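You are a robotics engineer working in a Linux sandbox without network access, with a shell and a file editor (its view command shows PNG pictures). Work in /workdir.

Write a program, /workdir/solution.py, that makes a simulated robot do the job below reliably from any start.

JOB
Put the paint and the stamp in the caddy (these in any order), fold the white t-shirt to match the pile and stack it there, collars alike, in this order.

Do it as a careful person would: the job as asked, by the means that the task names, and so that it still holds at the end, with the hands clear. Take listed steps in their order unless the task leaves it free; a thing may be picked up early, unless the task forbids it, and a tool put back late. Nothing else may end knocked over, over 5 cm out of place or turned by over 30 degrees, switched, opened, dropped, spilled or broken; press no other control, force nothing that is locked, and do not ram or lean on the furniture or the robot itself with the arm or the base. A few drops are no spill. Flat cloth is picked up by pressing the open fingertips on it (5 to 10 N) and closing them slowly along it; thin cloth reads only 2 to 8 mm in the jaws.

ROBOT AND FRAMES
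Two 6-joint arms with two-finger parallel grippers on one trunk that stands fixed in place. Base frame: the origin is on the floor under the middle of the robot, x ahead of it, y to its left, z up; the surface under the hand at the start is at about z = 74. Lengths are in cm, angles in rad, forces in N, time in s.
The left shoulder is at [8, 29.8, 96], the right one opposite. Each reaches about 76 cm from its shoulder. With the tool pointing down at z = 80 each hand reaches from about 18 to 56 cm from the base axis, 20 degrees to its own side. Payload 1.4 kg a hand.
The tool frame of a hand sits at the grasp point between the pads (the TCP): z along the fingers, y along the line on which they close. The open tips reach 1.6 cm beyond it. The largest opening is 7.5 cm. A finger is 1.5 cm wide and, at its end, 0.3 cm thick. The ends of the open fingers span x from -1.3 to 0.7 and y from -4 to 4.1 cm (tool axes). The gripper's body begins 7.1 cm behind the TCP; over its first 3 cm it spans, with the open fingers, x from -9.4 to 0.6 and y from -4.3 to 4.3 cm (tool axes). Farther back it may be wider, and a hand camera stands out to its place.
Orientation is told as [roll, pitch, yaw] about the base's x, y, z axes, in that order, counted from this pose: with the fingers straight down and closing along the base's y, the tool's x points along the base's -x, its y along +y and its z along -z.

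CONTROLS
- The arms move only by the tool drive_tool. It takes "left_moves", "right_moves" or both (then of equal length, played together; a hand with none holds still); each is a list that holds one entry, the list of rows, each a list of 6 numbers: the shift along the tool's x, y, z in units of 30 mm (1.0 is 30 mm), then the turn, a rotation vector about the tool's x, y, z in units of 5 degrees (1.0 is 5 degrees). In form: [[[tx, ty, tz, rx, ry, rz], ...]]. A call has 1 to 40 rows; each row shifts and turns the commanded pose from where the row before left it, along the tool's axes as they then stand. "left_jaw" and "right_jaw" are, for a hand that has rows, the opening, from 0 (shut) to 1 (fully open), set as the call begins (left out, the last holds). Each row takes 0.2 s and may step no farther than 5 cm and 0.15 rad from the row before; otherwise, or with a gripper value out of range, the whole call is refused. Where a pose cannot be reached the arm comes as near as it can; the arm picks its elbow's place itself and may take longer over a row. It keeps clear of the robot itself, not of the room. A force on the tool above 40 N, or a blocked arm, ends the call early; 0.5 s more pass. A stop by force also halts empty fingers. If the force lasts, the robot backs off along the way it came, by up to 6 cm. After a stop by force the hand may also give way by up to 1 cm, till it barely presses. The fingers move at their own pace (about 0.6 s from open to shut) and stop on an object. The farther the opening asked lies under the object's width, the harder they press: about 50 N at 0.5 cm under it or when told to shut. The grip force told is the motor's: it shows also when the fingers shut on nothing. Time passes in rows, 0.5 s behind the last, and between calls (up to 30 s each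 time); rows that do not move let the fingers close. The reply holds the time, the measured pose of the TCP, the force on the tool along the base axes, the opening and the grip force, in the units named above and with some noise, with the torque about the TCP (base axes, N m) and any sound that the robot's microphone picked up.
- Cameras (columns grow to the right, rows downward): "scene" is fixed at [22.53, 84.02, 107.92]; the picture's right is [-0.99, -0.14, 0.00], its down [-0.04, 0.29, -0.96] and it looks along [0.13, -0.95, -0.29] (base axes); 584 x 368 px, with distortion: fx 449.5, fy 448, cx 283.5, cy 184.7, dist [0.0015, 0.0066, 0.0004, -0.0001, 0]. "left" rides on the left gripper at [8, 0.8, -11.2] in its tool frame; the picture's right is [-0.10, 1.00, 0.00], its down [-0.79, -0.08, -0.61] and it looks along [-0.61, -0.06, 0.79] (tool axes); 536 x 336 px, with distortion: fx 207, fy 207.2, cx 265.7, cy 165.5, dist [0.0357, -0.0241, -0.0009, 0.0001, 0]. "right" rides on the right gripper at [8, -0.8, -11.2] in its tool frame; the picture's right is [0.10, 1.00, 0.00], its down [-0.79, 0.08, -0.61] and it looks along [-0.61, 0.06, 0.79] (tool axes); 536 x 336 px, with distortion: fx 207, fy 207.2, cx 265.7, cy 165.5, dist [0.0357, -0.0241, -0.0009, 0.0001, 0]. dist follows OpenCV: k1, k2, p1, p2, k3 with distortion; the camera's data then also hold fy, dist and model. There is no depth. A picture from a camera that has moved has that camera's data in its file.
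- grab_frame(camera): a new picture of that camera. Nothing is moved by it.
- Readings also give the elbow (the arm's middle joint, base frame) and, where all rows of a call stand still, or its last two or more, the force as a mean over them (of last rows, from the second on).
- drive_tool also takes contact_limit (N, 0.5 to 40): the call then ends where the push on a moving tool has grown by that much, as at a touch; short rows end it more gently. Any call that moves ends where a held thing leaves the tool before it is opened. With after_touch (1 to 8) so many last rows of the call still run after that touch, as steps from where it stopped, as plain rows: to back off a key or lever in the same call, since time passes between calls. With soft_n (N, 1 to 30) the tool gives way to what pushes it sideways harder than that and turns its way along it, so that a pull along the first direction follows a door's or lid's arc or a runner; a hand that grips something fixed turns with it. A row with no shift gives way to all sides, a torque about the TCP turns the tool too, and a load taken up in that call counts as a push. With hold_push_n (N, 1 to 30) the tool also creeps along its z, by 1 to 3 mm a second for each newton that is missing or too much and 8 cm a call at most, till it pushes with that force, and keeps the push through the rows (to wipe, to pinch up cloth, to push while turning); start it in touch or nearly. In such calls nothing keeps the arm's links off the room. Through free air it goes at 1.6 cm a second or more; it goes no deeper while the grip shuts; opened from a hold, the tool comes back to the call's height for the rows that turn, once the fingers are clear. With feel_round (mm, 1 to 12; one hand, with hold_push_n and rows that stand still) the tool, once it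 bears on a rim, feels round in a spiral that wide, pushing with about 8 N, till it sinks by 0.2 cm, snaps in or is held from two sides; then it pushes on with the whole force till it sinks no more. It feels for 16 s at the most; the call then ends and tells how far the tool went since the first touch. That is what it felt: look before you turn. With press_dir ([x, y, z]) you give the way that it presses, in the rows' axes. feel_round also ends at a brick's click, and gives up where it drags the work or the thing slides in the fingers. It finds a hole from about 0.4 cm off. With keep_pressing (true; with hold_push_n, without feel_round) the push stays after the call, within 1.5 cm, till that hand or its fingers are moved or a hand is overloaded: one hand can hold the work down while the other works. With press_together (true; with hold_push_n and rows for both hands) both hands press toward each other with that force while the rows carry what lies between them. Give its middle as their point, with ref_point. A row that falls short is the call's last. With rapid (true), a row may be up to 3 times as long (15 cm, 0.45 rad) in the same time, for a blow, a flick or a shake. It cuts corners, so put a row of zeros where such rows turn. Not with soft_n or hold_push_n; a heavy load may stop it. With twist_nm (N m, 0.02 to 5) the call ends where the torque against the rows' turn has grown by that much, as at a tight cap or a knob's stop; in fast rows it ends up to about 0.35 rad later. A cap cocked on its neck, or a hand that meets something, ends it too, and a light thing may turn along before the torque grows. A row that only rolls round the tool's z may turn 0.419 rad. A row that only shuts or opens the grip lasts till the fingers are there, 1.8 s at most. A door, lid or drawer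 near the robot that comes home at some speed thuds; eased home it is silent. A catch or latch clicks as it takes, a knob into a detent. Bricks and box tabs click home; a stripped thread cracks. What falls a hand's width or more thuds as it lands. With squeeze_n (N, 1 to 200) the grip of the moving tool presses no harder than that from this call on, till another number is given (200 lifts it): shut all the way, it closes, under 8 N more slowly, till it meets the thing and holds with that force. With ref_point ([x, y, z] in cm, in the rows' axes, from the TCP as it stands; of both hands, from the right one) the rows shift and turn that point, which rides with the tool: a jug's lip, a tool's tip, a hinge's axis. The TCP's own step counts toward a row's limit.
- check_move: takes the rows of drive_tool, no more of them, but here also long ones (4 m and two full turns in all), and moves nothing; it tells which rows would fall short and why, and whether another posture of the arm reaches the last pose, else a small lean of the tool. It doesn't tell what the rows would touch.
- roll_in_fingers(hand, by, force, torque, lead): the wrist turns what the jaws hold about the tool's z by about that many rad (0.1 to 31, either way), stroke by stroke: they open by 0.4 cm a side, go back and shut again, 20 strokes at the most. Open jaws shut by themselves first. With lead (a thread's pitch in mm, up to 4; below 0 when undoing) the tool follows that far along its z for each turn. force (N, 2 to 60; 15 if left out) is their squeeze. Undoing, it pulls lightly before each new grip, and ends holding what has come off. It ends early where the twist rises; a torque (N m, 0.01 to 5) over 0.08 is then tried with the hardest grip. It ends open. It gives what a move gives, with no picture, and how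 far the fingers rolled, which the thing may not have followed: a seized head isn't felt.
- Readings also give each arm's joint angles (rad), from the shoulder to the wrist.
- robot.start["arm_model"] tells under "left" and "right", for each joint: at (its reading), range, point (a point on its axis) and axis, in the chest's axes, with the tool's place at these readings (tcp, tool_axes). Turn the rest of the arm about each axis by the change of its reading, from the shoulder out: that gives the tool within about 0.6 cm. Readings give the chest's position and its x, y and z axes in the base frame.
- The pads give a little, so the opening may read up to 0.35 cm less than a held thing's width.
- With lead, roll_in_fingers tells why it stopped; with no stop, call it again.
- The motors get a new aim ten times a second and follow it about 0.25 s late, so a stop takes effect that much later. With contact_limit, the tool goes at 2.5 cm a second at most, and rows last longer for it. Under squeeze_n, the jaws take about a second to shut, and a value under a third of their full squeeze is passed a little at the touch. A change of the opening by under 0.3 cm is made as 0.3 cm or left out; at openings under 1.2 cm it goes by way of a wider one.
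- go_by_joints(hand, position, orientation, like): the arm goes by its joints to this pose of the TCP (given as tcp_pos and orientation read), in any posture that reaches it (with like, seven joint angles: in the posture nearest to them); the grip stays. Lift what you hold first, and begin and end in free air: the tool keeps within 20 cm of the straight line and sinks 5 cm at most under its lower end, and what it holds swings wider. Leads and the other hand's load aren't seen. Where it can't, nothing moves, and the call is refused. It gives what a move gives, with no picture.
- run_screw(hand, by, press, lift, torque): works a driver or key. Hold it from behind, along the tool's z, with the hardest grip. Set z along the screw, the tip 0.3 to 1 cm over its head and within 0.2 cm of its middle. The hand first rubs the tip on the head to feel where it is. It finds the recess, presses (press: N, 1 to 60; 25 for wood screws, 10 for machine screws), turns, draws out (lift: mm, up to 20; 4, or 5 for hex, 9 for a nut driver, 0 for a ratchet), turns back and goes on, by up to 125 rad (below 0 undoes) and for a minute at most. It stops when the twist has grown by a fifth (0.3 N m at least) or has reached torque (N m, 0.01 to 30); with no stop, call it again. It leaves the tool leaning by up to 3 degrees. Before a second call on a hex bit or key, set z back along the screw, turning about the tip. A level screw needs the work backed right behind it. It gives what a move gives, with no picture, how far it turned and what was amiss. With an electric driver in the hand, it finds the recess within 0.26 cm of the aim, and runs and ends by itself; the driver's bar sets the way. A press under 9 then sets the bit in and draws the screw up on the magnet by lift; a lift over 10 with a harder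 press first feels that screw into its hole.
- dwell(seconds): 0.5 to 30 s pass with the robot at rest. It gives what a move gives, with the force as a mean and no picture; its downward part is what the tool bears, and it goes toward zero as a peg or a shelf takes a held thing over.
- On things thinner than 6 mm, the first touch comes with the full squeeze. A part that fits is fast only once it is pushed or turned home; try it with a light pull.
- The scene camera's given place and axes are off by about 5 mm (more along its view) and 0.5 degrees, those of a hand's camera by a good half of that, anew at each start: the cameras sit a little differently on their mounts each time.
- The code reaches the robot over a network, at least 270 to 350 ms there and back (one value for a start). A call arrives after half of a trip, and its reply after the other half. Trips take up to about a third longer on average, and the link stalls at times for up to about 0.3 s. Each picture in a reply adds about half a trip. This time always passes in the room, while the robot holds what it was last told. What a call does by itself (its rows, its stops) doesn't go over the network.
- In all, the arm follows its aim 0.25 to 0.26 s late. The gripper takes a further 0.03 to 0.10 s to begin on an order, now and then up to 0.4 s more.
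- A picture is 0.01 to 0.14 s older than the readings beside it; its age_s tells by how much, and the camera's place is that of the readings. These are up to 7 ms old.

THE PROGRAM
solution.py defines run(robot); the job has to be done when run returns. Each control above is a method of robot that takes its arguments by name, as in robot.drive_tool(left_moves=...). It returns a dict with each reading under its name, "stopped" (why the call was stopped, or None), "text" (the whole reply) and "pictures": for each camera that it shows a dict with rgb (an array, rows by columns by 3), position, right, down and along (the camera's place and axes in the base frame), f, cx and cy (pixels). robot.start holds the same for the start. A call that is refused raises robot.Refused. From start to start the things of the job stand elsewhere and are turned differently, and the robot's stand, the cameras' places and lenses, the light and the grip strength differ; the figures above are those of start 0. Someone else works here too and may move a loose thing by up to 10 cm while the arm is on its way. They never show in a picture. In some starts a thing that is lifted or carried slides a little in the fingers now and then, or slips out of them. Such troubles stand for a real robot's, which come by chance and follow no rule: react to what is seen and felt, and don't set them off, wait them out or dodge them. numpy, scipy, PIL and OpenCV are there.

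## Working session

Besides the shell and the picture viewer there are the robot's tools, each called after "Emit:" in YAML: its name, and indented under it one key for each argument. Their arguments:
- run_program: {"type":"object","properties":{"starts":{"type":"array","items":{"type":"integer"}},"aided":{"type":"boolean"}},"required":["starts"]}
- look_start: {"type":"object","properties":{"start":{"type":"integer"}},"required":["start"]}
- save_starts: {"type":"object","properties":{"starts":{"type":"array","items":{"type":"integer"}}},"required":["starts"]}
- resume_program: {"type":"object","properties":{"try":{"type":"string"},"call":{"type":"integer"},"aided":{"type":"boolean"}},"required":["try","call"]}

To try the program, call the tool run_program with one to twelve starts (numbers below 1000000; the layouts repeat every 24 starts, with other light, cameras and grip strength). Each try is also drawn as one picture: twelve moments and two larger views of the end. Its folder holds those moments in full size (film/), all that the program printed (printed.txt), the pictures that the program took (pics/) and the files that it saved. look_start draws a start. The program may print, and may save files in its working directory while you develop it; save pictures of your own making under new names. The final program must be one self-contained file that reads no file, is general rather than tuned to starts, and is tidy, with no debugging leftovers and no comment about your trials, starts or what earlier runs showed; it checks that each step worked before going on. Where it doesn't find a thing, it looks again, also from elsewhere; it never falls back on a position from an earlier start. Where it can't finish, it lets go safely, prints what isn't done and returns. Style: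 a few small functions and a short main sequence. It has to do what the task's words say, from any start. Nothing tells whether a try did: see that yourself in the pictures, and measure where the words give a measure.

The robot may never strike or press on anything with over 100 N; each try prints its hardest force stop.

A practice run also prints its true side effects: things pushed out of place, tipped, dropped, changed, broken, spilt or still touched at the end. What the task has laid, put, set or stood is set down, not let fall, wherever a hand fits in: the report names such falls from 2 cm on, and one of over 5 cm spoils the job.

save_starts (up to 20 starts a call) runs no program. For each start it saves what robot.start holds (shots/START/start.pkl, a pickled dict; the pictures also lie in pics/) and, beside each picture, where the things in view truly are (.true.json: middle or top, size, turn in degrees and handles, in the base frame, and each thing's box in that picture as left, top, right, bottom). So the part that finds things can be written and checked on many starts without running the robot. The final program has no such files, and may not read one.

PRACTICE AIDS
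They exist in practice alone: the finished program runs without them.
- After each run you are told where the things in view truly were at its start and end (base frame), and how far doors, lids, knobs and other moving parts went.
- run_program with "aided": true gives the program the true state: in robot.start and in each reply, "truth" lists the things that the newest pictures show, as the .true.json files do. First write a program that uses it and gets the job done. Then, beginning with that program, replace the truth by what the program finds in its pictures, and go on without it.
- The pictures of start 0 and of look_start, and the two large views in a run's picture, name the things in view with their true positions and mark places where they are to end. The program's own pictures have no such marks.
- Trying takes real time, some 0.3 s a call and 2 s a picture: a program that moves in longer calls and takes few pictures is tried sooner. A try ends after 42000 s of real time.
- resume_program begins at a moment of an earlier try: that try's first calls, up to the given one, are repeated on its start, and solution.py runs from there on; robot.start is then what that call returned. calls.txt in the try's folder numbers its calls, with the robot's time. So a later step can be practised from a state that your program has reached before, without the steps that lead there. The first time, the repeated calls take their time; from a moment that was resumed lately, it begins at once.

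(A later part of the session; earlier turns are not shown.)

```bash
cd /workdir/dev; cat p1_geom.py p2_vision.py
```

```text
"""Put the paint and the stamp in the caddy, then fold the white t-shirt and stack it on the pile.

Lengths are in cm.  "World" poses lie in a frame that is calibrated on the grain of the table;
"read" poses are those that the robot reports and is steered by.
"""
import re
from contextlib import contextmanager, suppress
from itertools import permutations, product

import cv2
import numpy as np
from scipy import ndimage
from scipy.optimize import least_squares
from scipy.spatial import cKDTree
from scipy.spatial.distance import cdist
from scipy.spatial.transform import Rotation

HANDS = ("left", "right")
TABLE = 74.0
UP = np.array([0.0, 0.0, 1.0])


class Failed(Exception):
    """A step that could not be done."""


class Missed(Exception):
    """A go at something that went wrong and may be repeated."""


# ---------------------------------------------------------------- geometry and the arms

BASE = {"left": np.array([6.0, 30.0, 96.0]), "right": np.array([6.0, -30.0, 96.0])}
UPPER, FORE, WRIST, KINK = 26.4, 25.22, 7.39, 0.2403
TOOL = np.array([4.39, 0.0, 16.65])
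DOWN = np.diag([-1.0, 1.0, -1.0])
TIP = 1.6


def other(hand):
    return HANDS[hand == "left"]


def unit(v):
    return np.asarray(v, float) / (np.linalg.norm(v) + 1e-12)


def way(angle):
    return np.array([np.cos(angle), np.sin(angle)])


def heading(v):
    return float(np.arctan2(v[1], v[0]))


def perp(v):
    return np.array([-v[1], v[0]])


def wrap(angle):
    return (angle + np.pi) % (2 * np.pi) - np.pi


def at(xy, height):
    return np.array([xy[0], xy[1], TABLE + height])


def turn(vector):
    return cv2.Rodrigues(np.asarray(vector, float))[0]


class Site:
    """A frame on the table, or an array of them."""

    def __init__(self, origin, angle):
        self.origin, self.angle = np.asarray(origin, float), angle
        self.ahead = np.stack([np.cos(angle), np.sin(angle)], -1)
        self.aside = self.ahead[..., ::-1] * [-1, 1]

    def __call__(self, ahead, aside):
        return self.origin + ahead * self.ahead + aside * self.aside

    def __getitem__(self, index):
        return Site(self.origin[index], self.angle[index])

    def local(self, xy):
        return np.stack([(xy - self.origin) @ self.ahead, (xy - self.origin) @ self.aside], -1)

    def ends(self, ahead, half):
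        """Places for both hands on a line across it: the left one `half` to the side, the right one opposite."""
        return {"left": self(ahead, half), "right": self(ahead, -half)}


def azimuth(hand, p):
    p = np.asarray(p)
    return np.arctan2(p[..., 1] - BASE[hand][1], p[..., 0] - BASE[hand][0])


def attitude(yaw, tilt=0.0, toward=None):
    """Tool axes: fingers down and turned by yaw, their tips swung by tilt toward a heading."""
    axis = -perp(way(yaw if toward is None else toward))
    return turn(np.r_[axis, 0] * tilt) @ turn(UP * yaw) @ DOWN


def joints(hand, p, R):
    """The joint angles of a pose, and how far inside their ranges they lie."""
    w = p - R @ TOOL - BASE[hand]
    swing = heading(w)
    M = turn(-UP * swing) @ R
    side, pitch = np.arcsin(np.clip(M[1, 2], -1, 1)), np.arctan2(M[0, 2], -M[2, 2])
    r, h = np.hypot(w[0], w[1]) - 2 - WRIST * np.sin(pitch), w[2] + WRIST * np.cos(pitch)
    span = np.hypot(r, h)
    bend = np.arccos(np.clip((span ** 2 - UPPER ** 2 - FORE ** 2) / (2 * UPPER * FORE), -1, 1))
    lift = np.arctan2(r, h) - np.arctan2(FORE * np.sin(bend), UPPER + FORE * np.cos(bend))
    nod = np.pi - pitch - lift - bend - KINK
    roll = heading(np.array([-np.cos(pitch), 0, -np.sin(pitch)]) @ M)
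    room = min((UPPER + FORE - span) / 12, lift + 1.536, 2.059 - lift, 2.6 - bend,
               1.536 - abs(nod), 1.536 - abs(side), 2.059 - abs(roll))
    return np.array([swing, lift, bend, nod, side, roll]), room


def chain(hand, q):
    """Shoulder, elbow, wrist, hand and TCP of an arm, and the tool's axes."""
    swing, lift, bend, nod, side, roll = q
    pitch = np.pi - nod - lift - bend - KINK
    steps = [(2, np.pi / 2), (UPPER, lift), (FORE, lift + bend), (WRIST, np.pi - pitch)]
    Z = turn(UP * swing)
    points = BASE[hand] + np.cumsum([[n * np.sin(a), 0, n * np.cos(a)] for n, a in steps], 0) @ Z.T
    R = Z @ turn([0, -pitch, 0]) @ turn([side, 0, 0]) @ turn([0, 0, roll]) @ DOWN
    return np.vstack([points, points[-1] + R @ TOOL]), R


# Expected sizes of an arm's errors: joint offsets, sag, shift of its base, camera mount.
ERROR_SIZE = np.array([.015, .01, .01, .06, .06, .06] + [.015, .015, .015, .01] + [2.5, 2.5, 1.]
                      + [.005] * 3 + [.25] * 3)


def corrected(hand, pose, error, q=None):
    """Where a read pose truly lies, given the arm's errors."""
    q = joints(hand, *pose)[0] if q is None else q
    fore, pitch = np.sin(q[1] + q[2]), np.sin(q[1] + q[2] + q[3] + KINK)
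    sag = error[6:10] * [np.sin(q[1]) + 0.6 * fore, fore, pitch, np.sin(q[5])]
    (read, read_axes), (true, true_axes) = chain(hand, q), chain(hand, q + error[:6] + np.r_[0, sag, 0])
    return pose[0] + true[-1] - read[-1] + error[10:13], true_axes @ read_axes.T @ pose[1]


# ---------------------------------------------------------------- pictures

class View:
    """A picture of a hand camera, with the readings of both arms when it was taken."""

    def __init__(self, rig, hand, picture):
        self.rig, self.hand, self.lens = rig, hand, picture
        self.read = {h: rig.read(h) for h in HANDS}
        self.opening = rig.opening(hand)
        axes = np.column_stack([picture[k] for k in ("right", "down", "along")])
        p, R = self.read[hand]
        self.mount = R.T @ (picture["position"] - p), R.T @ axes
        self.q = joints(hand, p, R)[0]
        rgb = np.asarray(picture["rgb"], np.float32) + 4
        self.shade = np.log(rgb.mean(2))
        self.rgb = cv2.GaussianBlur(rgb, (0, 0), 0.8)
        self.clear = self.unhidden()
        self.known_hues = None

    def camera(self, error=None):
        error = self.rig.error[self.hand] if error is None else error
        p, R = corrected(self.hand, self.read[self.hand], error, self.q)
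        return p + R @ (self.mount[0] + error[16:]), R @ turn(error[13:16]) @ self.mount[1]

    def pixels(self, points, camera=None, kind=np.float32):
        """Columns and rows at which points appear; far outside the picture if they don't."""
        p, R = camera or self.camera()
        c = (points - p) @ R
        x, y = (c[..., i] / np.maximum(c[..., 2], 1e-3) for i in (0, 1))
        k1, k2, p1, p2, k3 = self.lens["dist"]
        r2 = np.minimum(x * x + y * y, 3.0)
        bulge = 1 + r2 * (k1 + r2 * (k2 + r2 * k3))
        u = self.lens["f"] * (x * bulge + 2 * p1 * x * y + p2 * (r2 + 2 * x * x)) + self.lens["cx"]
        v = self.lens["fy"] * (y * bulge + 2 * p2 * x * y + p1 * (r2 + 2 * y * y)) + self.lens["cy"]
        return [np.clip(np.where(c[..., 2] > 0.5, w, -999), -999, 1999).astype(kind) for w in (u, v)]

    def unhidden(self):
        """The pixels that show neither this hand's gripper, nor either arm, nor their shelf."""
        clear = np.ones(self.shade.shape, np.uint8)
        half = self.opening / 2
        solids = [[(x, s * (half + y), z) for x, y, z in
                   [(1, -.3, 2), (-1.6, -.3, 2), (1, .7, 2), (-1.6, .7, 2), (1.2, -.3, -7.5), (1.2, 3.6, -6.4),
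                    (-9.6, -.3, -6.4), (-9.6, 3.6, -6.4)]] for s in (-1, 1)]
        solids.append([(x, y, z) for x in (1.2, -9.6) for y in (-5.4, 5.4) for z in (-6.6, -14)])
        for solid in solids:
            outline = np.column_stack(self.pixels(np.array(solid), self.mount))
            cv2.fillConvexPoly(clear, cv2.convexHull(outline.astype(np.int32)), 0)
        camera = self.camera()
        shelf = np.stack(np.meshgrid(np.linspace(-10, 16.3, 14), np.linspace(-44, 44, 45), [79.5, 86]), -1)
        outline = np.column_stack(self.pixels(shelf.reshape(-1, 3), camera))
        outline = outline[(np.abs(outline - [268, 168]) < [480, 400]).all(1)]
        if len(outline) > 2:
            cv2.fillConvexPoly(clear, cv2.convexHull(outline.astype(np.int32)), 0)
        for hand in HANDS:
            links, R = chain(hand, joints(hand, *self.read[hand])[0])
            links = np.vstack([BASE[hand] - 10 * UP, links[:-1], links[-1] - R @ [3, 0, 4]])
            links = links[:3] if hand == self.hand else links
            for ball in np.linspace(links[:-1], links[1:], 8).reshape(-1, 3):
                depth = (ball - camera[0]) @ camera[1][:, 2]
                if depth > 7:
                    u, v = self.pixels(ball, camera)
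                    stretch = np.linalg.norm(ball - camera[0]) / depth
                    cv2.circle(clear, (int(u), int(v)), int(6.5 * self.lens["f"] * min(stretch, 2) / depth), 0, -1)
        return cv2.erode(clear, np.ones((7, 7), np.uint8), borderValue=0)

    def hues(self, cast=None):
        """Log red/green, log blue/green and log brightness, all counted from the table's."""
        if cast is None and self.known_hues is not None:
            return self.known_hues
        red, green, blue = np.log(self.rgb).transpose(2, 0, 1)
        hues = np.dstack([red - green, blue - green, np.log(self.rgb.max(2))])
        hues[..., :2] -= self.rig.cast[self.hand] if cast is None else cast
        table = hues[(np.abs(hues[..., :2]).max(-1) < 0.06) & (hues[..., 2] > 4.3), 2]
        hues[..., 2] -= np.median(table) if len(table) > 2000 else 5.2
        self.known_hues = hues if cast is None else None
        return hues

    def sample(self, image, points, camera=None):
        return cv2.remap(image.astype(np.float32), *self.pixels(points, camera), cv2.INTER_LINEAR)


def bare(hues):
    red, blue, light = np.moveaxis(hues, -1, 0)
    return (red > -0.13) & (red < 0.3) & (abs(blue - 0.33 * red) < 0.075) & (light > -1.2)


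def white(hues):
    red, blue, light = np.moveaxis(hues, -1, 0)
    return (red < -0.17) & (red > -0.55) & (abs(blue + 0.09) < 0.12) & (light > -1.1)


def yellow(hues):
    red, blue, light = np.moveaxis(hues, -1, 0)
    return (blue < -0.45) & (red < -0.28 - 0.2 * blue) & (light > -1.6)


def teal(hues):
    red, blue, light = np.moveaxis(hues, -1, 0)
    return (red < -0.75) & (blue > -0.1) & (light > -1.8)


def scarlet(hues):
    red, blue, light = np.moveaxis(hues, -1, 0)
    return (red > 0.5) & (blue < 0.55) & (light > -0.7)


def wooden(hues):
    red, blue, light = np.moveaxis(hues, -1, 0)
    return (blue < -0.24) & (red > -0.28 - 0.2 * blue) & (red < 0.45) & (light > -1.1)


def colour_cast(views):
    """The table's hue in a camera: the reddest of the commonest hues."""
    hues = np.vstack([v.hues(cast=0.0)[(v.clear > 0) & (v.rgb.max(2) > 66)] for v in views])
    edges = np.arange(-0.8, 1.2, 0.02)
    count = ndimage.gaussian_filter(np.histogram2d(hues[:, 0], hues[:, 1], (edges, edges))[0], 1)
    peaks = np.argwhere((count == ndimage.maximum_filter(count, 7)) & (count > 0.15 * count.max()))
    return edges[peaks[np.argmax(peaks.sum(1))]] + 0.01


class Grid:
    """A raster on the table: rows run along x, columns along y."""

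    def __init__(self, low, high, cell):
        self.low, self.cell = np.asarray(low, float), cell
        axes = [np.arange(a, b, cell) for a, b in zip(low, high)]
        self.xy = np.stack(np.meshgrid(*axes, indexing="ij"), -1)

    def points(self, height=0.0):
        return np.dstack([self.xy, np.full(self.xy.shape[:2], TABLE + height)])

    def place(self, index):
        return self.low + np.asarray(index) * self.cell

    def value(self, image, xy):
        index = np.moveaxis((np.asarray(xy, float) - self.low) / self.cell, -1, 0)
        flat = ndimage.map_coordinates(image.astype(np.float32), index.reshape(2, -1), order=1)
        return flat.reshape(index.shape[1:])

    def disc(self, radius):
        size = 2 * int(round(radius / self.cell)) + 1
        return cv2.getStructuringElement(cv2.MORPH_ELLIPSE, (size, size))

    def opened(self, mask, radius):
        return cv2.morphologyEx(mask.astype(np.uint8), cv2.MORPH_OPEN, self.disc(radius)) > 0

    def closed(self, mask, radius):
        return cv2.morphologyEx(mask.astype(np.uint8), cv2.MORPH_CLOSE, self.disc(radius)) > 0

    def distance(self, mask):
        """Distance to the outline of a mask: negative inside it."""
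        return (ndimage.distance_transform_edt(~mask) - ndimage.distance_transform_edt(mask)) * self.cell


def largest(mask):
    labels, count = ndimage.label(mask)
    return labels == 1 + np.argmax(np.bincount(labels.ravel())[1:]) if count else mask


def convex(mask):
    corners = [cv2.convexHull(np.argwhere(mask)[:, ::-1].astype(np.int32))] if mask.any() else []
    return cv2.fillPoly(np.zeros(mask.shape, np.uint8), corners, 1) > 0


def from_above(views, grid, height):
    """The hues on a level plane, each from the view that shows it best, and how well (0: not at all)."""
    points = grid.points(height)
    best, hues = np.zeros(points.shape[:2], np.float32), np.zeros(points.shape, np.float32)
    for view in views:
        camera = view.camera()
        ray = points - camera[0]
        worth = (view.sample(view.clear, points, camera) > 0.99) * ray[..., 2] ** 2 / (ray ** 2).sum(-1) ** 1.5
        seen = view.sample(view.hues(), points, camera)
        better = (worth > best) & (seen[..., 2] > -1.8)
        hues[better], best[better] = seen[better], worth[better]
    return hues, best


def printed(grid, hues, cloth):
    """The places well inside a piece of cloth whose hue isn't the cloth's own."""
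    inner = grid.distance(cloth) < -1.3
    plain = np.median(hues[inner], 0) if inner.any() else np.zeros(3)
    return grid.xy[inner & (np.linalg.norm((hues - plain)[..., :2], axis=-1) > 0.25) & (hues[..., 2] > -1.1)]


# ---------------------------------------------------------------- calibration on the table's grain

def grain(view, grid):
    """The table's fine grain as a view shows it from above, and where it does."""
    points, camera = grid.points(), view.camera()
    usable = cv2.erode((bare(view.hues()) & (view.clear > 0)).astype(np.uint8), np.ones((5, 5), np.uint8))
    steep = np.linalg.norm(points - camera[0], axis=-1) < 2.2 * (camera[0][2] - TABLE)
    mask = ((view.sample(usable, points, camera) > 0.99) & steep).astype(np.float32)

    def mean(image, sigma):
        return cv2.GaussianBlur(image * mask, (0, 0), sigma) / (cv2.GaussianBlur(mask, (0, 0), sigma) + 1e-3)

    shade = view.sample(view.shade, points, camera)
    fine = cv2.GaussianBlur((shade - mean(shade, 3)) * mask, (0, 0), 0.7)
    return fine / (np.sqrt(mean(fine ** 2, 6)) + 1e-3) * mask, cv2.blur(mask, (25, 25))


def matches(first, second, search):
    """Raster places of patches of grain in one view, and where they lie in another."""
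    (a, a_cover), (b, b_cover), half = first, second, 12
    found = []
    for i, j in np.argwhere((a_cover[::16, ::16] > 0.95) & (b_cover[::16, ::16] > 0.7)) * 16:
        reach = half + search
        if min(i, j, a.shape[0] - 1 - i, a.shape[1] - 1 - j) < reach:
            continue
        fit = cv2.matchTemplate(b[i - reach:i + reach + 1, j - reach:j + reach + 1],
                                a[i - half:i + half + 1, j - half:j + half + 1], cv2.TM_CCORR)
        r, c = np.unravel_index(np.argmax(fit), fit.shape)
        if 0 < min(r, c) and max(r, c) < 2 * search and fit[r, c] > 0.3 * (2 * half + 1) ** 2:
            peak = [(up - down) / (2 * (2 * fit[r, c] - up - down))
                    for down, up in (fit[[r - 1, r + 1], c], fit[r, [c - 1, c + 1]])]
            found.append([i, j, i + r - search + peak[0], j + c - search + peak[1]])
    found = np.array(found).reshape(-1, 4)
    if len(found) < 9:
        return found[:0]
    agreed = cv2.findHomography(found[:, :2], found[:, 2:], cv2.RANSAC, 1.2)[1].ravel() > 0
    return found[agreed] if agreed.sum() >= 9 else found[:0]


def calibrate(rig, views, search):
    """Fit the errors of both arms so that all views agree on the grain; return what is left over."""
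    grid = Grid((-5, -90), (95, 70), 0.25)
    grains, cameras = [grain(v, grid) for v in views], [v.camera() for v in views]
    pairs, rays = [], []
    for i in range(len(views)):
        for j in range(i):
            found = matches(grains[i], grains[j], int(search / grid.cell))
            for match in found[::max(1, len(found) // 12)]:
                pairs.append((i, j))
                rays.append([(at(grid.place(index), 0) - cameras[k][0]) @ cameras[k][1]
                             for k, index in ((i, match[:2]), (j, match[2:]))])
    pairs, rays = np.array(pairs).reshape(-1, 2), np.array(rays)
    sides = np.array([HANDS.index(v.hand) for v in views])
    if len(pairs) < 100 or np.count_nonzero(sides[pairs[:, 0]] != sides[pairs[:, 1]]) < 20:
        return np.inf

    def misfit(x):
        errors = dict(zip(HANDS, x.reshape(2, -1) * ERROR_SIZE))
        p, R = map(np.array, zip(*[v.camera(errors[v.hand]) for v in views]))
        d = np.einsum("nkij,nkj->nki", R[pairs], rays)
        spots = p[pairs][..., :2] + d[..., :2] * ((TABLE - p[pairs][..., 2]) / d[..., 2])[..., None]
        rest = [corrected(h, (BASE[h] + [35, 0, -12], DOWN), errors[h])[0] - BASE[h] - [35, 0, -12] for h in HANDS]
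        return np.r_[(spots[:, 0] - spots[:, 1]).ravel() / 0.5, x, np.ravel(rest) / 0.5]

    x = np.concatenate([rig.error[h] / ERROR_SIZE for h in HANDS])
    fit = least_squares(misfit, x, loss="soft_l1", max_nfev=15)
    rig.error = dict(zip(HANDS, fit.x.reshape(2, -1) * ERROR_SIZE))
    return 0.5 * np.median(np.linalg.norm(fit.fun[:2 * len(pairs)].reshape(-1, 2), axis=1))
```

```bash
cd /workdir/dev; cat p3_rig.py p4_survey.py p5_things.py
```

```text
# ---------------------------------------------------------------- moving

# Balls (x, y, z, radius) that cover the parts of an arm, each in the axes of its part.
LINKS = [np.linspace([0, 0, 6, 5.2], [0, 0, 28, 5.2], 5),
         np.vstack([np.linspace([-7.5, 0, 2.5, 4.6], [0.8, 0, 24, 4.0], 7)]
                   + [np.linspace([-4.8, y, 1.2, 2.7], [-2.1, y / 4, 11.3, 2.7], 4) for y in (-8, 8)]),
         np.array([(0, -1.1, 1, 4), (0, 1.1, 1, 4), (-6.3, 0, 5, 3.4), (-6.7, 0, 7.8, 3.4)])]
PALM = np.array([(-4.4, 0, z, 3.1) for z in (-19.6, -15.5, -11.5)] + [(8.4, 0, -12, 1.8), (4, 0, -12.5, 1.3)]
                + [(x, y, -6.9, 1.5) for x in (-8.2, -1.6) for y in (-5.1, -1.7, 1.7, 5.1)])
FINGER = np.array([(-0.2, 0.3, 1.2, 0.9), (-1.8, 0.4, -1.2, 1.3), (-4.5, 0.8, -3.3, 1.3), (-7.8, 1.2, -5.2, 1.2),
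                   (-0.4, 1.4, -4.6, 1.4)])


def arm_balls(hand, pose, opening):
    """The balls of an arm at a pose: those of its links, of its palm, and last those of its fingers."""
    q = joints(hand, *pose)[0]
    finger = FINGER + [0, opening / 2, 0, 0]
    frames = [turn(UP * q[0]) @ turn([0, angle, 0]) for angle in (q[1], q[1] + q[2], q[1:4].sum() + KINK)] + [pose[1]]
    parts = LINKS + [np.vstack([PALM, finger, finger * [1, -1, 1, 1]])]
    return np.vstack([np.column_stack([origin + balls[:, :3] @ axes.T, balls[:, 3]])
                      for origin, axes, balls in zip([*chain(hand, q)[0][:3], pose[0]], frames, parts)])


class Rig:
    """The robot, steered by world poses: pairs of a TCP and the tool's axes."""

    def __init__(self, robot):
        self.robot, self.now = robot, robot.start
        self.error = {h: np.zeros(len(ERROR_SIZE)) for h in HANDS}
        self.cast = {h: np.zeros(2) for h in HANDS}
        self.aim = {h: self.read(h) for h in HANDS}
        self.table, self.things, self.obstacles = None, {}, {}
        self.heap, self.shirt, self.cuffs = None, None, None
        self.mounts = {h: View(self, h, robot.start["pictures"][h]).mount[0] for h in HANDS}

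    def note(self, thing):
        self.things[thing.kind], self.obstacles[thing.kind.name] = thing, thing.posts()
        return thing

    @contextmanager
    def ignoring(self, *names):
        """Leave some obstacles out of account for a while."""
        hidden = {name: self.obstacles.pop(name) for name in names if name in self.obstacles}
        try:
            yield
        finally:
            self.obstacles = hidden | self.obstacles

    @contextmanager
    def minding(self, cloth, height):
        """Count places that the shirt covers as an obstacle for a while."""
        self.obstacles["shirt"] = np.array([(*xy, 1.5, height) for xy in cloth])
        try:
            yield
        finally:
            del self.obstacles["shirt"]

    def read(self, hand):
        R = Rotation.from_euler("xyz", self.now[hand + "_orientation"]).as_matrix() @ DOWN
        return np.array(self.now[hand + "_tcp_pos"], float), R

    def pose(self, hand):
        return corrected(hand, self.read(hand), self.error[hand])

    def opening(self, hand):
        return self.now[hand + "_opening"]

    def as_read(self, hand, pose):
        p, R = pose
        for _ in range(3):
            q, Q = corrected(hand, (p, R), self.error[hand])
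            p, R = p + pose[0] - q, pose[1] @ Q.T @ R
        return p, R

    def stance(self, hand, pose, opening):
        """The arm's balls at a pose, and its room: above zero where it's clear of its shelf, the table and the things."""
        p, R = corrected(hand, pose, self.error[hand])
        read = 2 * pose[0] - p, pose[1] @ R.T @ pose[1]
        room, balls = joints(hand, *read)[1], arm_balls(hand, read, opening)
        lower = balls[len(LINKS[0]):]
        gaps = np.linalg.norm(np.maximum(np.abs(lower[:, :3]) - [16.6, 43.7, 87], 0), axis=1)
        xy, height = (lower[:, :2] + pose[0][:2] - read[0][:2]), lower[:, 2] + pose[0][2] - read[0][2] - TABLE
        gaps = np.minimum(gaps, np.where((lower[:, :3] - read[0]) @ read[1][:, 2] < -4, height - 0.5, np.inf))
        for posts in self.obstacles.values():
            aside = np.maximum(cdist(xy, posts[:, :2]) - posts[:, 2], 0)
            gaps = np.minimum(gaps, np.hypot(aside, np.maximum(height[:, None] - posts[:, 3], 0)).min(1) - 0.5)
        return min(room, (gaps - lower[:, 3] - 0.5).min() / 10), balls

    def room(self, hand, pose, opening=4.5):
        return self.stance(hand, pose, opening)[0]

    def look(self, hand):
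        """A picture, taken again if the arm had not yet come to rest."""
        for _ in range(3):
            view = View(self, hand, self.robot.grab_frame(camera=hand)["pictures"][hand])
            if np.linalg.norm(view.mount[0] - self.mounts[hand]) < 0.3:
                break
            self.now = self.robot.dwell(seconds=0.5)
        return view

    def play(self, paths, **options):
        """One call of the robot, with a row for each read pose."""
        for hand, path in paths.items():
            rows = [np.r_[R.T @ (q - p) / 3, Rotation.from_matrix(R.T @ Q).as_rotvec(degrees=True) / 5].tolist()
                    for (p, R), (q, Q) in zip([self.aim[hand]] + path, path)]
            options[hand + "_moves"], self.aim[hand] = [rows], path[-1]
        self.now = self.robot.drive_tool(**options)

    def drive(self, paths, jaws=None, pressing=False, **options):
        """Play lists of read poses; tell whether they ran to their end.  A row that an arm nearly reaches is passed over."""
        count = max(map(len, paths.values()))
        paths = {h: path + path[-1:] * (count - len(path)) for h, path in paths.items()}
        options.update({h + "_jaw": float(np.clip(width / 7.5, 0, 1)) for h, width in (jaws or {}).items()})
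        for _ in range(count // 40 + 7):
            self.play({h: path[:40] for h, path in paths.items()}, **options)
            whole = not self.now["stopped"] and "out of reach" not in self.now["text"]
            for hand in paths:
                if not whole:
                    self.aim[hand] = self.read(hand)
                elif not pressing:
                    self.aim[hand] = between(self.aim[hand], self.read(hand), 0.4)
            near = re.search(r"\(row (\d+):[^)]*short by [0-2]\.", self.now["text"])
            paths = {h: path[int(near[1]) if near else 40:] for h, path in paths.items()}
            if self.now["stopped"] or not (whole or near) or not all(paths.values()):
                return whole
            rows = max(rows_for(self.aim[h], path[0], 4.8, 0.145) for h, path in paths.items())
            paths = {h: [between(self.aim[h], path[0], i / rows) for i in range(1, rows)] + path for h, path in paths.items()}
        return False

    def move(self, goals, step=3.0, swing=0.12, hold=0, **options):
        """Take hands in step through their lists of world poses, along straight lines."""
        legs = {h: [self.aim[h]] + [self.as_read(h, pose) for pose in poses] for h, poses in goals.items()}
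        paths = {h: [] for h in goals}
        for k in range(min(map(len, legs.values())) - 1):
            rows = max(rows_for(leg[k], leg[k + 1], step, swing) for leg in legs.values())
            for hand, leg in legs.items():
                paths[hand] += [between(leg[k], leg[k + 1], (i + 1) / rows) for i in range(rows)]
        return self.drive({h: path + path[-1:] * hold for h, path in paths.items()}, **options)

    def raised(self, hand, pose, z):
        """A pose straight above another, leaning outward as far as the arm needs for it."""
        p = np.array([*pose[0][:2], z])
        axis = np.r_[-perp(way(azimuth(hand, p))), 0]
        poses = {lean: (p, turn(axis * lean) @ pose[1]) for lean in np.arange(0, 0.9, 0.05)}
        return poses[max(poses, key=lambda lean: min(joints(hand, *self.as_read(hand, poses[lean]))[1], 0.09) - 0.05 * lean)]

    def way_to(self, hand, goal):
        """Rows that take a hand to a pose by its joints, over whatever stands on the table."""
        ends = self.pose(hand), goal
        far = np.linalg.norm((ends[0][0] - goal[0])[:2]) > 3
        stops = [self.raised(hand, end, TABLE + 13) for end in ends if far and end[0][2] < TABLE + 12.5] + [goal]
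        stops = [self.aim[hand]] + [self.as_read(hand, stop) for stop in stops]
        return sum((by_joints(hand, a, b) for a, b in zip(stops, stops[1:])), [])

    def travel(self, goals, **options):
        """Take empty hands to world poses; one that can't go on draws back toward its own side and tries again."""
        for _ in range(3):
            paths = {h: self.way_to(h, goal) for h, goal in goals.items()}
            if len(paths) == 2:
                in_turn = [{h: paths[h], other(h): [self.aim[other(h)]] * len(paths[h]) + paths[other(h)]} for h in HANDS]
                paths = min([paths] + in_turn, key=crowding)
            self.drive(paths, **options)
            stuck = {h: self.aim[h] for h in goals if f"{h} hand out of reach" in self.now["text"]}
            if not stuck:
                return
            self.drive({h: [(p + 4 * unit(BASE[h] + [36, 0, -4] - p), R)] for h, (p, R) in stuck.items()})

    def settle(self, goals, within=0.25):
        """Make up for what friction holds the hands back by."""
        for _ in range(2):
            off = {h: [goal] for h, goal in goals.items() if np.linalg.norm(self.pose(h)[0] - goal[0]) > within}
            if not off:
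                return
            self.aim.update({h: self.read(h) for h in off})
            self.move(off)

    def grip(self, jaws, rows=3, **options):
        return self.drive({h: [self.aim[h]] * rows for h in jaws}, jaws, pressing=True, **options)


def gaps_between(left, right):
    """The gap between the two arms, for each set of balls of the left one and each of the right."""
    left, right = np.array(left), np.array(right)
    spans = cdist(left[..., :3].reshape(-1, 3), right[..., :3].reshape(-1, 3)).reshape(left.shape[:2] + right.shape[:2])
    return (spans - left[0, :, 3, None, None] - right[0, :, 3]).min((1, 3))


def apart(poses, opening=7.5):
    return gaps_between(*[[arm_balls(h, poses[h], opening)] for h in HANDS])[0, 0]


def crowding(paths):
    """By how much, summed over the rows of two paths, the arms come nearer to each other than is comfortable."""
    return sum(max(0, 7 - apart({h: path[min(k, len(path) - 1)] for h, path in paths.items()})) ** 4
               for k in range(max(map(len, paths.values()))))


def choose(rig, options, opening):
    """From each hand's list of (cost, pose): the poses that are best together, and the least room they leave."""
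    rooms, costs, balls, poses = [], [], [], []
    for hand in sorted(options):
        found = [(*rig.stance(hand, pose, opening), cost, pose) for cost, pose in options[hand]]
        found = sorted(found, key=lambda o: o[2] - min(o[0], 0.1))[:50]
        for column, values in zip((rooms, balls, costs, poses), zip(*found)):
            column.append(values)
    rooms, costs = list(np.meshgrid(*rooms, indexing="ij")), np.meshgrid(*costs, indexing="ij")
    if len(options) == 2:
        rooms.append((gaps_between(*balls) - 1) / 35)
    worth = np.minimum(rooms, 0.1).sum(0) + 3 * np.minimum(rooms, 0.02).sum(0) - np.sum(costs, 0)
    best = np.unravel_index(np.argmax(worth), worth.shape)
    return {h: found[k] for h, found, k in zip(sorted(options), poses, best)}, np.min(rooms, 0)[best]


def between(a, b, share):
    spin = Rotation.from_matrix(a[1].T @ b[1]).as_rotvec()
    return a[0] + share * (b[0] - a[0]), a[1] @ turn(share * spin)


def rows_for(a, b, step, swing):
    angle = Rotation.from_matrix(a[1].T @ b[1]).magnitude()
    return max(1, int(np.ceil(max(np.linalg.norm(b[0] - a[0]) / step, angle / swing))))


def by_joints(hand, a, b):
    """Rows from one pose to another along which the joints turn evenly."""
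    qa, qb = joints(hand, *a)[0], joints(hand, *b)[0]
    if rows_for(a, b, 20, 0.5) == 1:
        rows = rows_for(a, b, 4, 0.14)
        return [between(a, b, (i + 1) / rows) for i in range(rows)]
    for rows in range(rows_for(a, b, 4.5, 0.14), 100):
        path = [a] + [(p[-1], R) for p, R in (chain(hand, q) for q in np.linspace(qa, qb, rows + 1)[1:-1])] + [b]
        path = [(np.array([*p[:2], max(p[2], min(a[0][2], b[0][2]))]), R) for p, R in path]
        counts = [rows_for(s, t, 4.8, 0.145) for s, t in zip(path, path[1:])]
        if max(counts[1:-1], default=1) == 1:
            break
    return [between(s, t, (i + 1) / count) for s, t, count in zip(path, path[1:], counts) for i in range(count)]


def outlook(hand, swing, radius, height, yaw=0.0, tilt=0.0):
    """A pose given round an arm's base, in degrees that count toward the robot's middle."""
    swing, yaw = np.radians([swing, swing + yaw]) * (1 if hand == "right" else -1)
    return at(BASE[hand][:2] + radius * way(swing), height), attitude(yaw, np.radians(tilt), swing)


def vantage(rig, hand, xy, distance=32.0, twist=0.0):
    """The pose from which a hand's camera looks most steeply down on a place, or None."""
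    bearing = azimuth(hand, xy)
    for tilt in np.arange(-0.3, 1.0, 0.08):
        for share in (1.0, 0.85):
            R = attitude(bearing + twist, tilt, bearing)
            p = at(xy, 0) - R @ (distance * share * np.array([-0.29, 0, 0.96]) + [8, 0, -11.2])
            if p[2] > TABLE + 12.5 and rig.room(hand, (p, R), 7.5) > 0.09:
                return p, R
    return None


def nearer(xy):
    return "left" if xy[1] > 0 else "right"


def parked(hand):
    return outlook(hand, -35, 24, 26)


# ---------------------------------------------------------------- the first look round

TOUR = [(-10, 30, 27, 0, 0), (5, 44, 19, -55, 3), (20, 57, 17, 0, 30), (30, 45, 15, 65, 5),
        (35, 30, 27, 0, 0), (52, 50, 15, -30, 12), (55, 36, 25, -65, 0), (45, 33, 16, 20, -15)]
WIDE_TOUR = [(-30, 43, 20, 50, 2), (-45, 30, 27, 0, 0), (-80, 34, 25, 0, 0)]


def tour(rig):
    """Pictures of the whole table, from both hands."""
    views = []
    rig.travel({h: parked(h) for h in HANDS}, jaws={h: 7.5 for h in HANDS})
    for hand in HANDS:
        for stop in TOUR[::-1] + WIDE_TOUR if hand == "right" else TOUR:
            rig.travel({hand: outlook(hand, *stop)})
            views.append(rig.look(hand))
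        rig.travel({hand: parked(hand)})
    return views


def survey(rig):
    """Look the table over and calibrate both arms on these pictures."""
    for widest in (5.5, 8.0, 11.0):
        views = tour(rig)
        rig.cast = {h: colour_cast([v for v in views if v.hand == h]) for h in HANDS}
        calibrate(rig, views, widest)
        if calibrate(rig, views, 2.5) < 0.6:
            return views
    raise Failed("the arms could not be calibrated")


# ---------------------------------------------------------------- finding the rigid things

def rounded_box(half_length, half_width, corner, height):
    arcs = np.arange(0.1, 6.3, np.pi / 12)
    outline = np.sign(way(arcs).T) * [half_length - corner, half_width - corner] + corner * way(arcs).T
    return np.column_stack([outline, np.full(len(arcs), height)])


def turned_shape(*rings):
    return np.vstack([rounded_box(radius, radius, radius, height) for radius, height in rings])


class Kind:
    """What a thing looks like: its colour, the hull of its coloured parts, its half width and height."""

    def __init__(self, name, colour, hull, radius, height, loose=False):
        self.name, self.colour, self.hull = name, colour, hull
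        self.radius, self.height, self.loose = radius, height, loose


PAINT = Kind("paint", scarlet, turned_shape((1.5, 0), (1.5, 4.0), (1.5, 5.2), (1.1, 5.8)), 1.5, 9.4, loose=True)
STAMP = Kind("stamp", wooden, turned_shape((1.9, 0), (1.9, 1.3), (1.4, 5), (0.8, 6.1)), 1.9, 6.2, loose=True)
CADDY = Kind("caddy", teal, np.vstack([rounded_box(6.3, 4.05, 1, 0), rounded_box(6.5, 4.25, 1, 3.5)]), 4.25, 3.5)
PILE = Kind("pile", yellow, np.array([(a, side * b, height) for side in (1, -1) for height in (0.6, 3.6)
                                      for a, b in ((-10.5, 7.5), (-9.3, 8.5), (7.8, 8.5), (10.8, 4.8))]), 9.5, 4.2)
STACK = Kind("pile", yellow, np.vstack([PILE.hull, rounded_box(10.8, 9.5, 2, 5.8)]), 9.5, 8.0)


class Thing:
    """A rigid thing where it was seen: the middle of its footprint and the heading of its long side."""

    def __init__(self, kind, place, lying=False):
        self.kind, self.xy, self.yaw, self.lying = kind, np.array(place[:2]), place[2], lying
        self.site = Site(self.xy, self.yaw)
        self.misfit = np.inf

    def hull(self):
        points = self.kind.hull
        if self.lying:
            points = (points - 3.1 * UP) @ turn([0, -np.pi / 2, 0]) + self.kind.radius * UP
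        return points @ turn(-UP * self.yaw) + at(self.xy, 0)

    def near(self, goal, distance, angle):
        return np.linalg.norm(self.xy - goal.xy) < distance and abs(wrap(self.yaw - goal.yaw)) < angle

    def posts(self):
        """Upright cylinders (x, y, radius, height) that stand for it as an obstacle."""
        kind = self.kind
        if not kind.loose:
            length, width = np.abs(kind.hull[:, :2]).max(0) - 2
            posts = [(a, b, 2.1, kind.height) for a in np.linspace(-length, length, 5) for b in (-width, 0, width)]
        elif self.lying:
            posts = [(a, 0, kind.radius if a < 2 else 0.8, 2 * kind.radius) for a in (-1.4, 1.4, kind.height - 3.9)]
        else:
            posts = [(0, 0, kind.radius, kind.height)]
        return np.array([(*self.site(a, b), r, h) for a, b, r, h in posts])


def coloured(view, kind):
    """The pixels that may show a kind: the print on the pile and the stamp's red rubber don't count."""
    hues = view.hues()
    mask = kind.colour(hues) * view.clear
    if kind.loose:
        mask = mask * (cv2.blur(1.0 * yellow(hues), (25, 25)) < 0.2)
    if kind is PAINT:
        labels = cv2.connectedComponents(mask)[1]
        rims = cv2.dilate(labels.astype(np.uint16), np.ones((9, 9))) * (labels == 0)
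        wood, rim = (np.bincount(rims.ravel(), w.ravel(), labels.max() + 1) for w in (wooden(hues), rims > 0))
        mask = mask * (wood < 0.25 * rim + 1)[labels]
    return mask


def likely_place(views, kind, table):
    """Where most views show the colour of a kind, with little of it round about."""
    grid, height, votes, count = table.grid, min(0.6 * kind.height, 4.5), 0.0, 0.3
    for view in views:
        eye = view.camera()[0]
        behind = eye[:2] + (grid.xy - eye[:2]) * (eye[2] - TABLE) / (eye[2] - TABLE - height)
        on_table = grid.value(table.inside, behind) > 0.5
        votes = votes + on_table * view.sample(coloured(view, kind), grid.points(height))
        count = count + on_table * view.sample(view.clear, grid.points(height))
    near, round_about = (cv2.GaussianBlur(votes / count, (0, 0), k * kind.radius / grid.cell) for k in (0.6, 2.5))
    score = near - round_about
    return grid.place(np.unravel_index(np.argmax(score), score.shape)) if score.max() > 0.08 else None


def tangents(view, kind, xy):
    """Directions in the picture and how far the thing near xy reaches along them, where its edge is in sight."""
    hues, mask = view.hues(), coloured(view, kind)
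    reach = 4.5 if kind.loose else kind.radius
    near = np.column_stack(view.pixels(turned_shape((reach, 0), (reach, min(kind.height, 6))) + at(xy, 0)))
    if np.abs(near).max() >= 999:
        return None
    region = cv2.fillConvexPoly(np.zeros_like(mask), cv2.convexHull(near.astype(np.int32)), 1) > 0
    labels = cv2.connectedComponents(mask)[1]
    within = np.bincount(labels[region], minlength=labels.max() + 1) * (np.arange(labels.max() + 1) > 0)
    keep = (within > max(6, 0.02 * within.max())) & (within > (0.5 if kind.loose else 0) * np.bincount(labels.ravel()))
    pixels = np.argwhere(keep[labels])[:, ::-1]
    if not len(pixels):
        return None
    hidden = (view.clear == 0) | (hues[..., 2] < -1.9) | (white(hues) & (kind is PILE))
    hidden = cv2.dilate(hidden.astype(np.uint8), np.ones((7, 7))) > 0
    corners = cv2.convexHull(pixels.astype(np.int32))[:, 0]
    directions = way(np.arange(24) * np.pi / 12).T
    ends = corners[np.argmax(corners @ directions.T, 0)]
    seen = ~hidden[ends[:, 1], ends[:, 0]]
    return (directions[seen], (ends * directions).sum(1)[seen] + 0.5) if seen.sum() >= 5 else None


def pile_print(views, xy):
    """The middle of the print on the pile's top shirt, which lies toward the end without the collar; or None."""
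    grid = Grid(xy - 20, xy + 20, 0.25)
    hues, seen = from_above(views, grid, PILE.height)
    spots = printed(grid, hues, largest(grid.closed(yellow(hues) & (seen > 0), 2)) & (seen > 0) & ~white(hues))
    return spots.mean(0) if len(spots) * grid.cell ** 2 > 4 else None


def find(views, kind, table, expected=None):
    """The place at which a kind's hull fits its outline in the views best; None if it isn't in sight."""
    xy = expected.xy if expected else likely_place(views, kind, table)
    sights = [(v, v.camera(), tangents(v, kind, xy)) for v in views] if xy is not None else []
    sights = [s for s in sights if s[2] is not None]
    if not sights:
        return None

    def misfit(place, lying):
        """The outline may be that of the upper part alone, as the caddy hides the foot of what stands in it."""
        hull, upper, gaps = Thing(kind, place, lying).hull(), kind.hull[:, 2] >= 3.5 * kind.loose, []
        for view, camera, (directions, ends) in sights:
            beyond = np.column_stack(view.pixels(hull, camera, float)) @ directions.T - ends
            whole, part = beyond.max(0), beyond[upper].max(0)
            gaps.append(np.where(abs(whole) < abs(part), whole, part) * min(np.linalg.norm(hull[0] - camera[0]), 30) / 207)
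        return np.concatenate(gaps + [0.02 * (place[:2] - xy)])

    starts = [(0.0, False)] + [(yaw, kind.loose) for yaw in np.arange(1, 9) * np.pi / 4]
    mark = pile_print(views, xy) if kind is PILE and not expected else None
    found = []
    for yaw, lying in [(expected.yaw, False)] if expected else starts:
        fit = least_squares(misfit, [*xy, yaw], args=(lying,), loss="soft_l1", f_scale=0.2, max_nfev=25, ftol=1e-3)
        thing = Thing(kind, fit.x, lying)
        thing.misfit = np.mean(np.minimum(np.abs(fit.fun), 1.5)) + 0.08 * lying
        if kind is PILE and not expected and (mark is None or thing.site.local(mark)[0] > -1):
            thing.misfit += 1
        found.append(thing)
    return min(found, key=lambda thing: thing.misfit)


class Table:
    """The table top as far as it was seen: how far inside its edge each place lies."""

    def __init__(self, views):
        self.grid = Grid((-15, -90), (90, 65), 0.5)
        points = self.grid.points()
        for_it, seen = (sum(v.sample(v.clear * test(v.hues()), points) for v in views)
                        for test in (bare, lambda hues: hues[..., 2] > -1.8))
        top = convex(largest(self.grid.opened(for_it > 0.7 * seen + 0.1, 2.5)))
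        self.inside = -self.grid.distance(np.pad(top[1:-1, 1:-1], 1))
```

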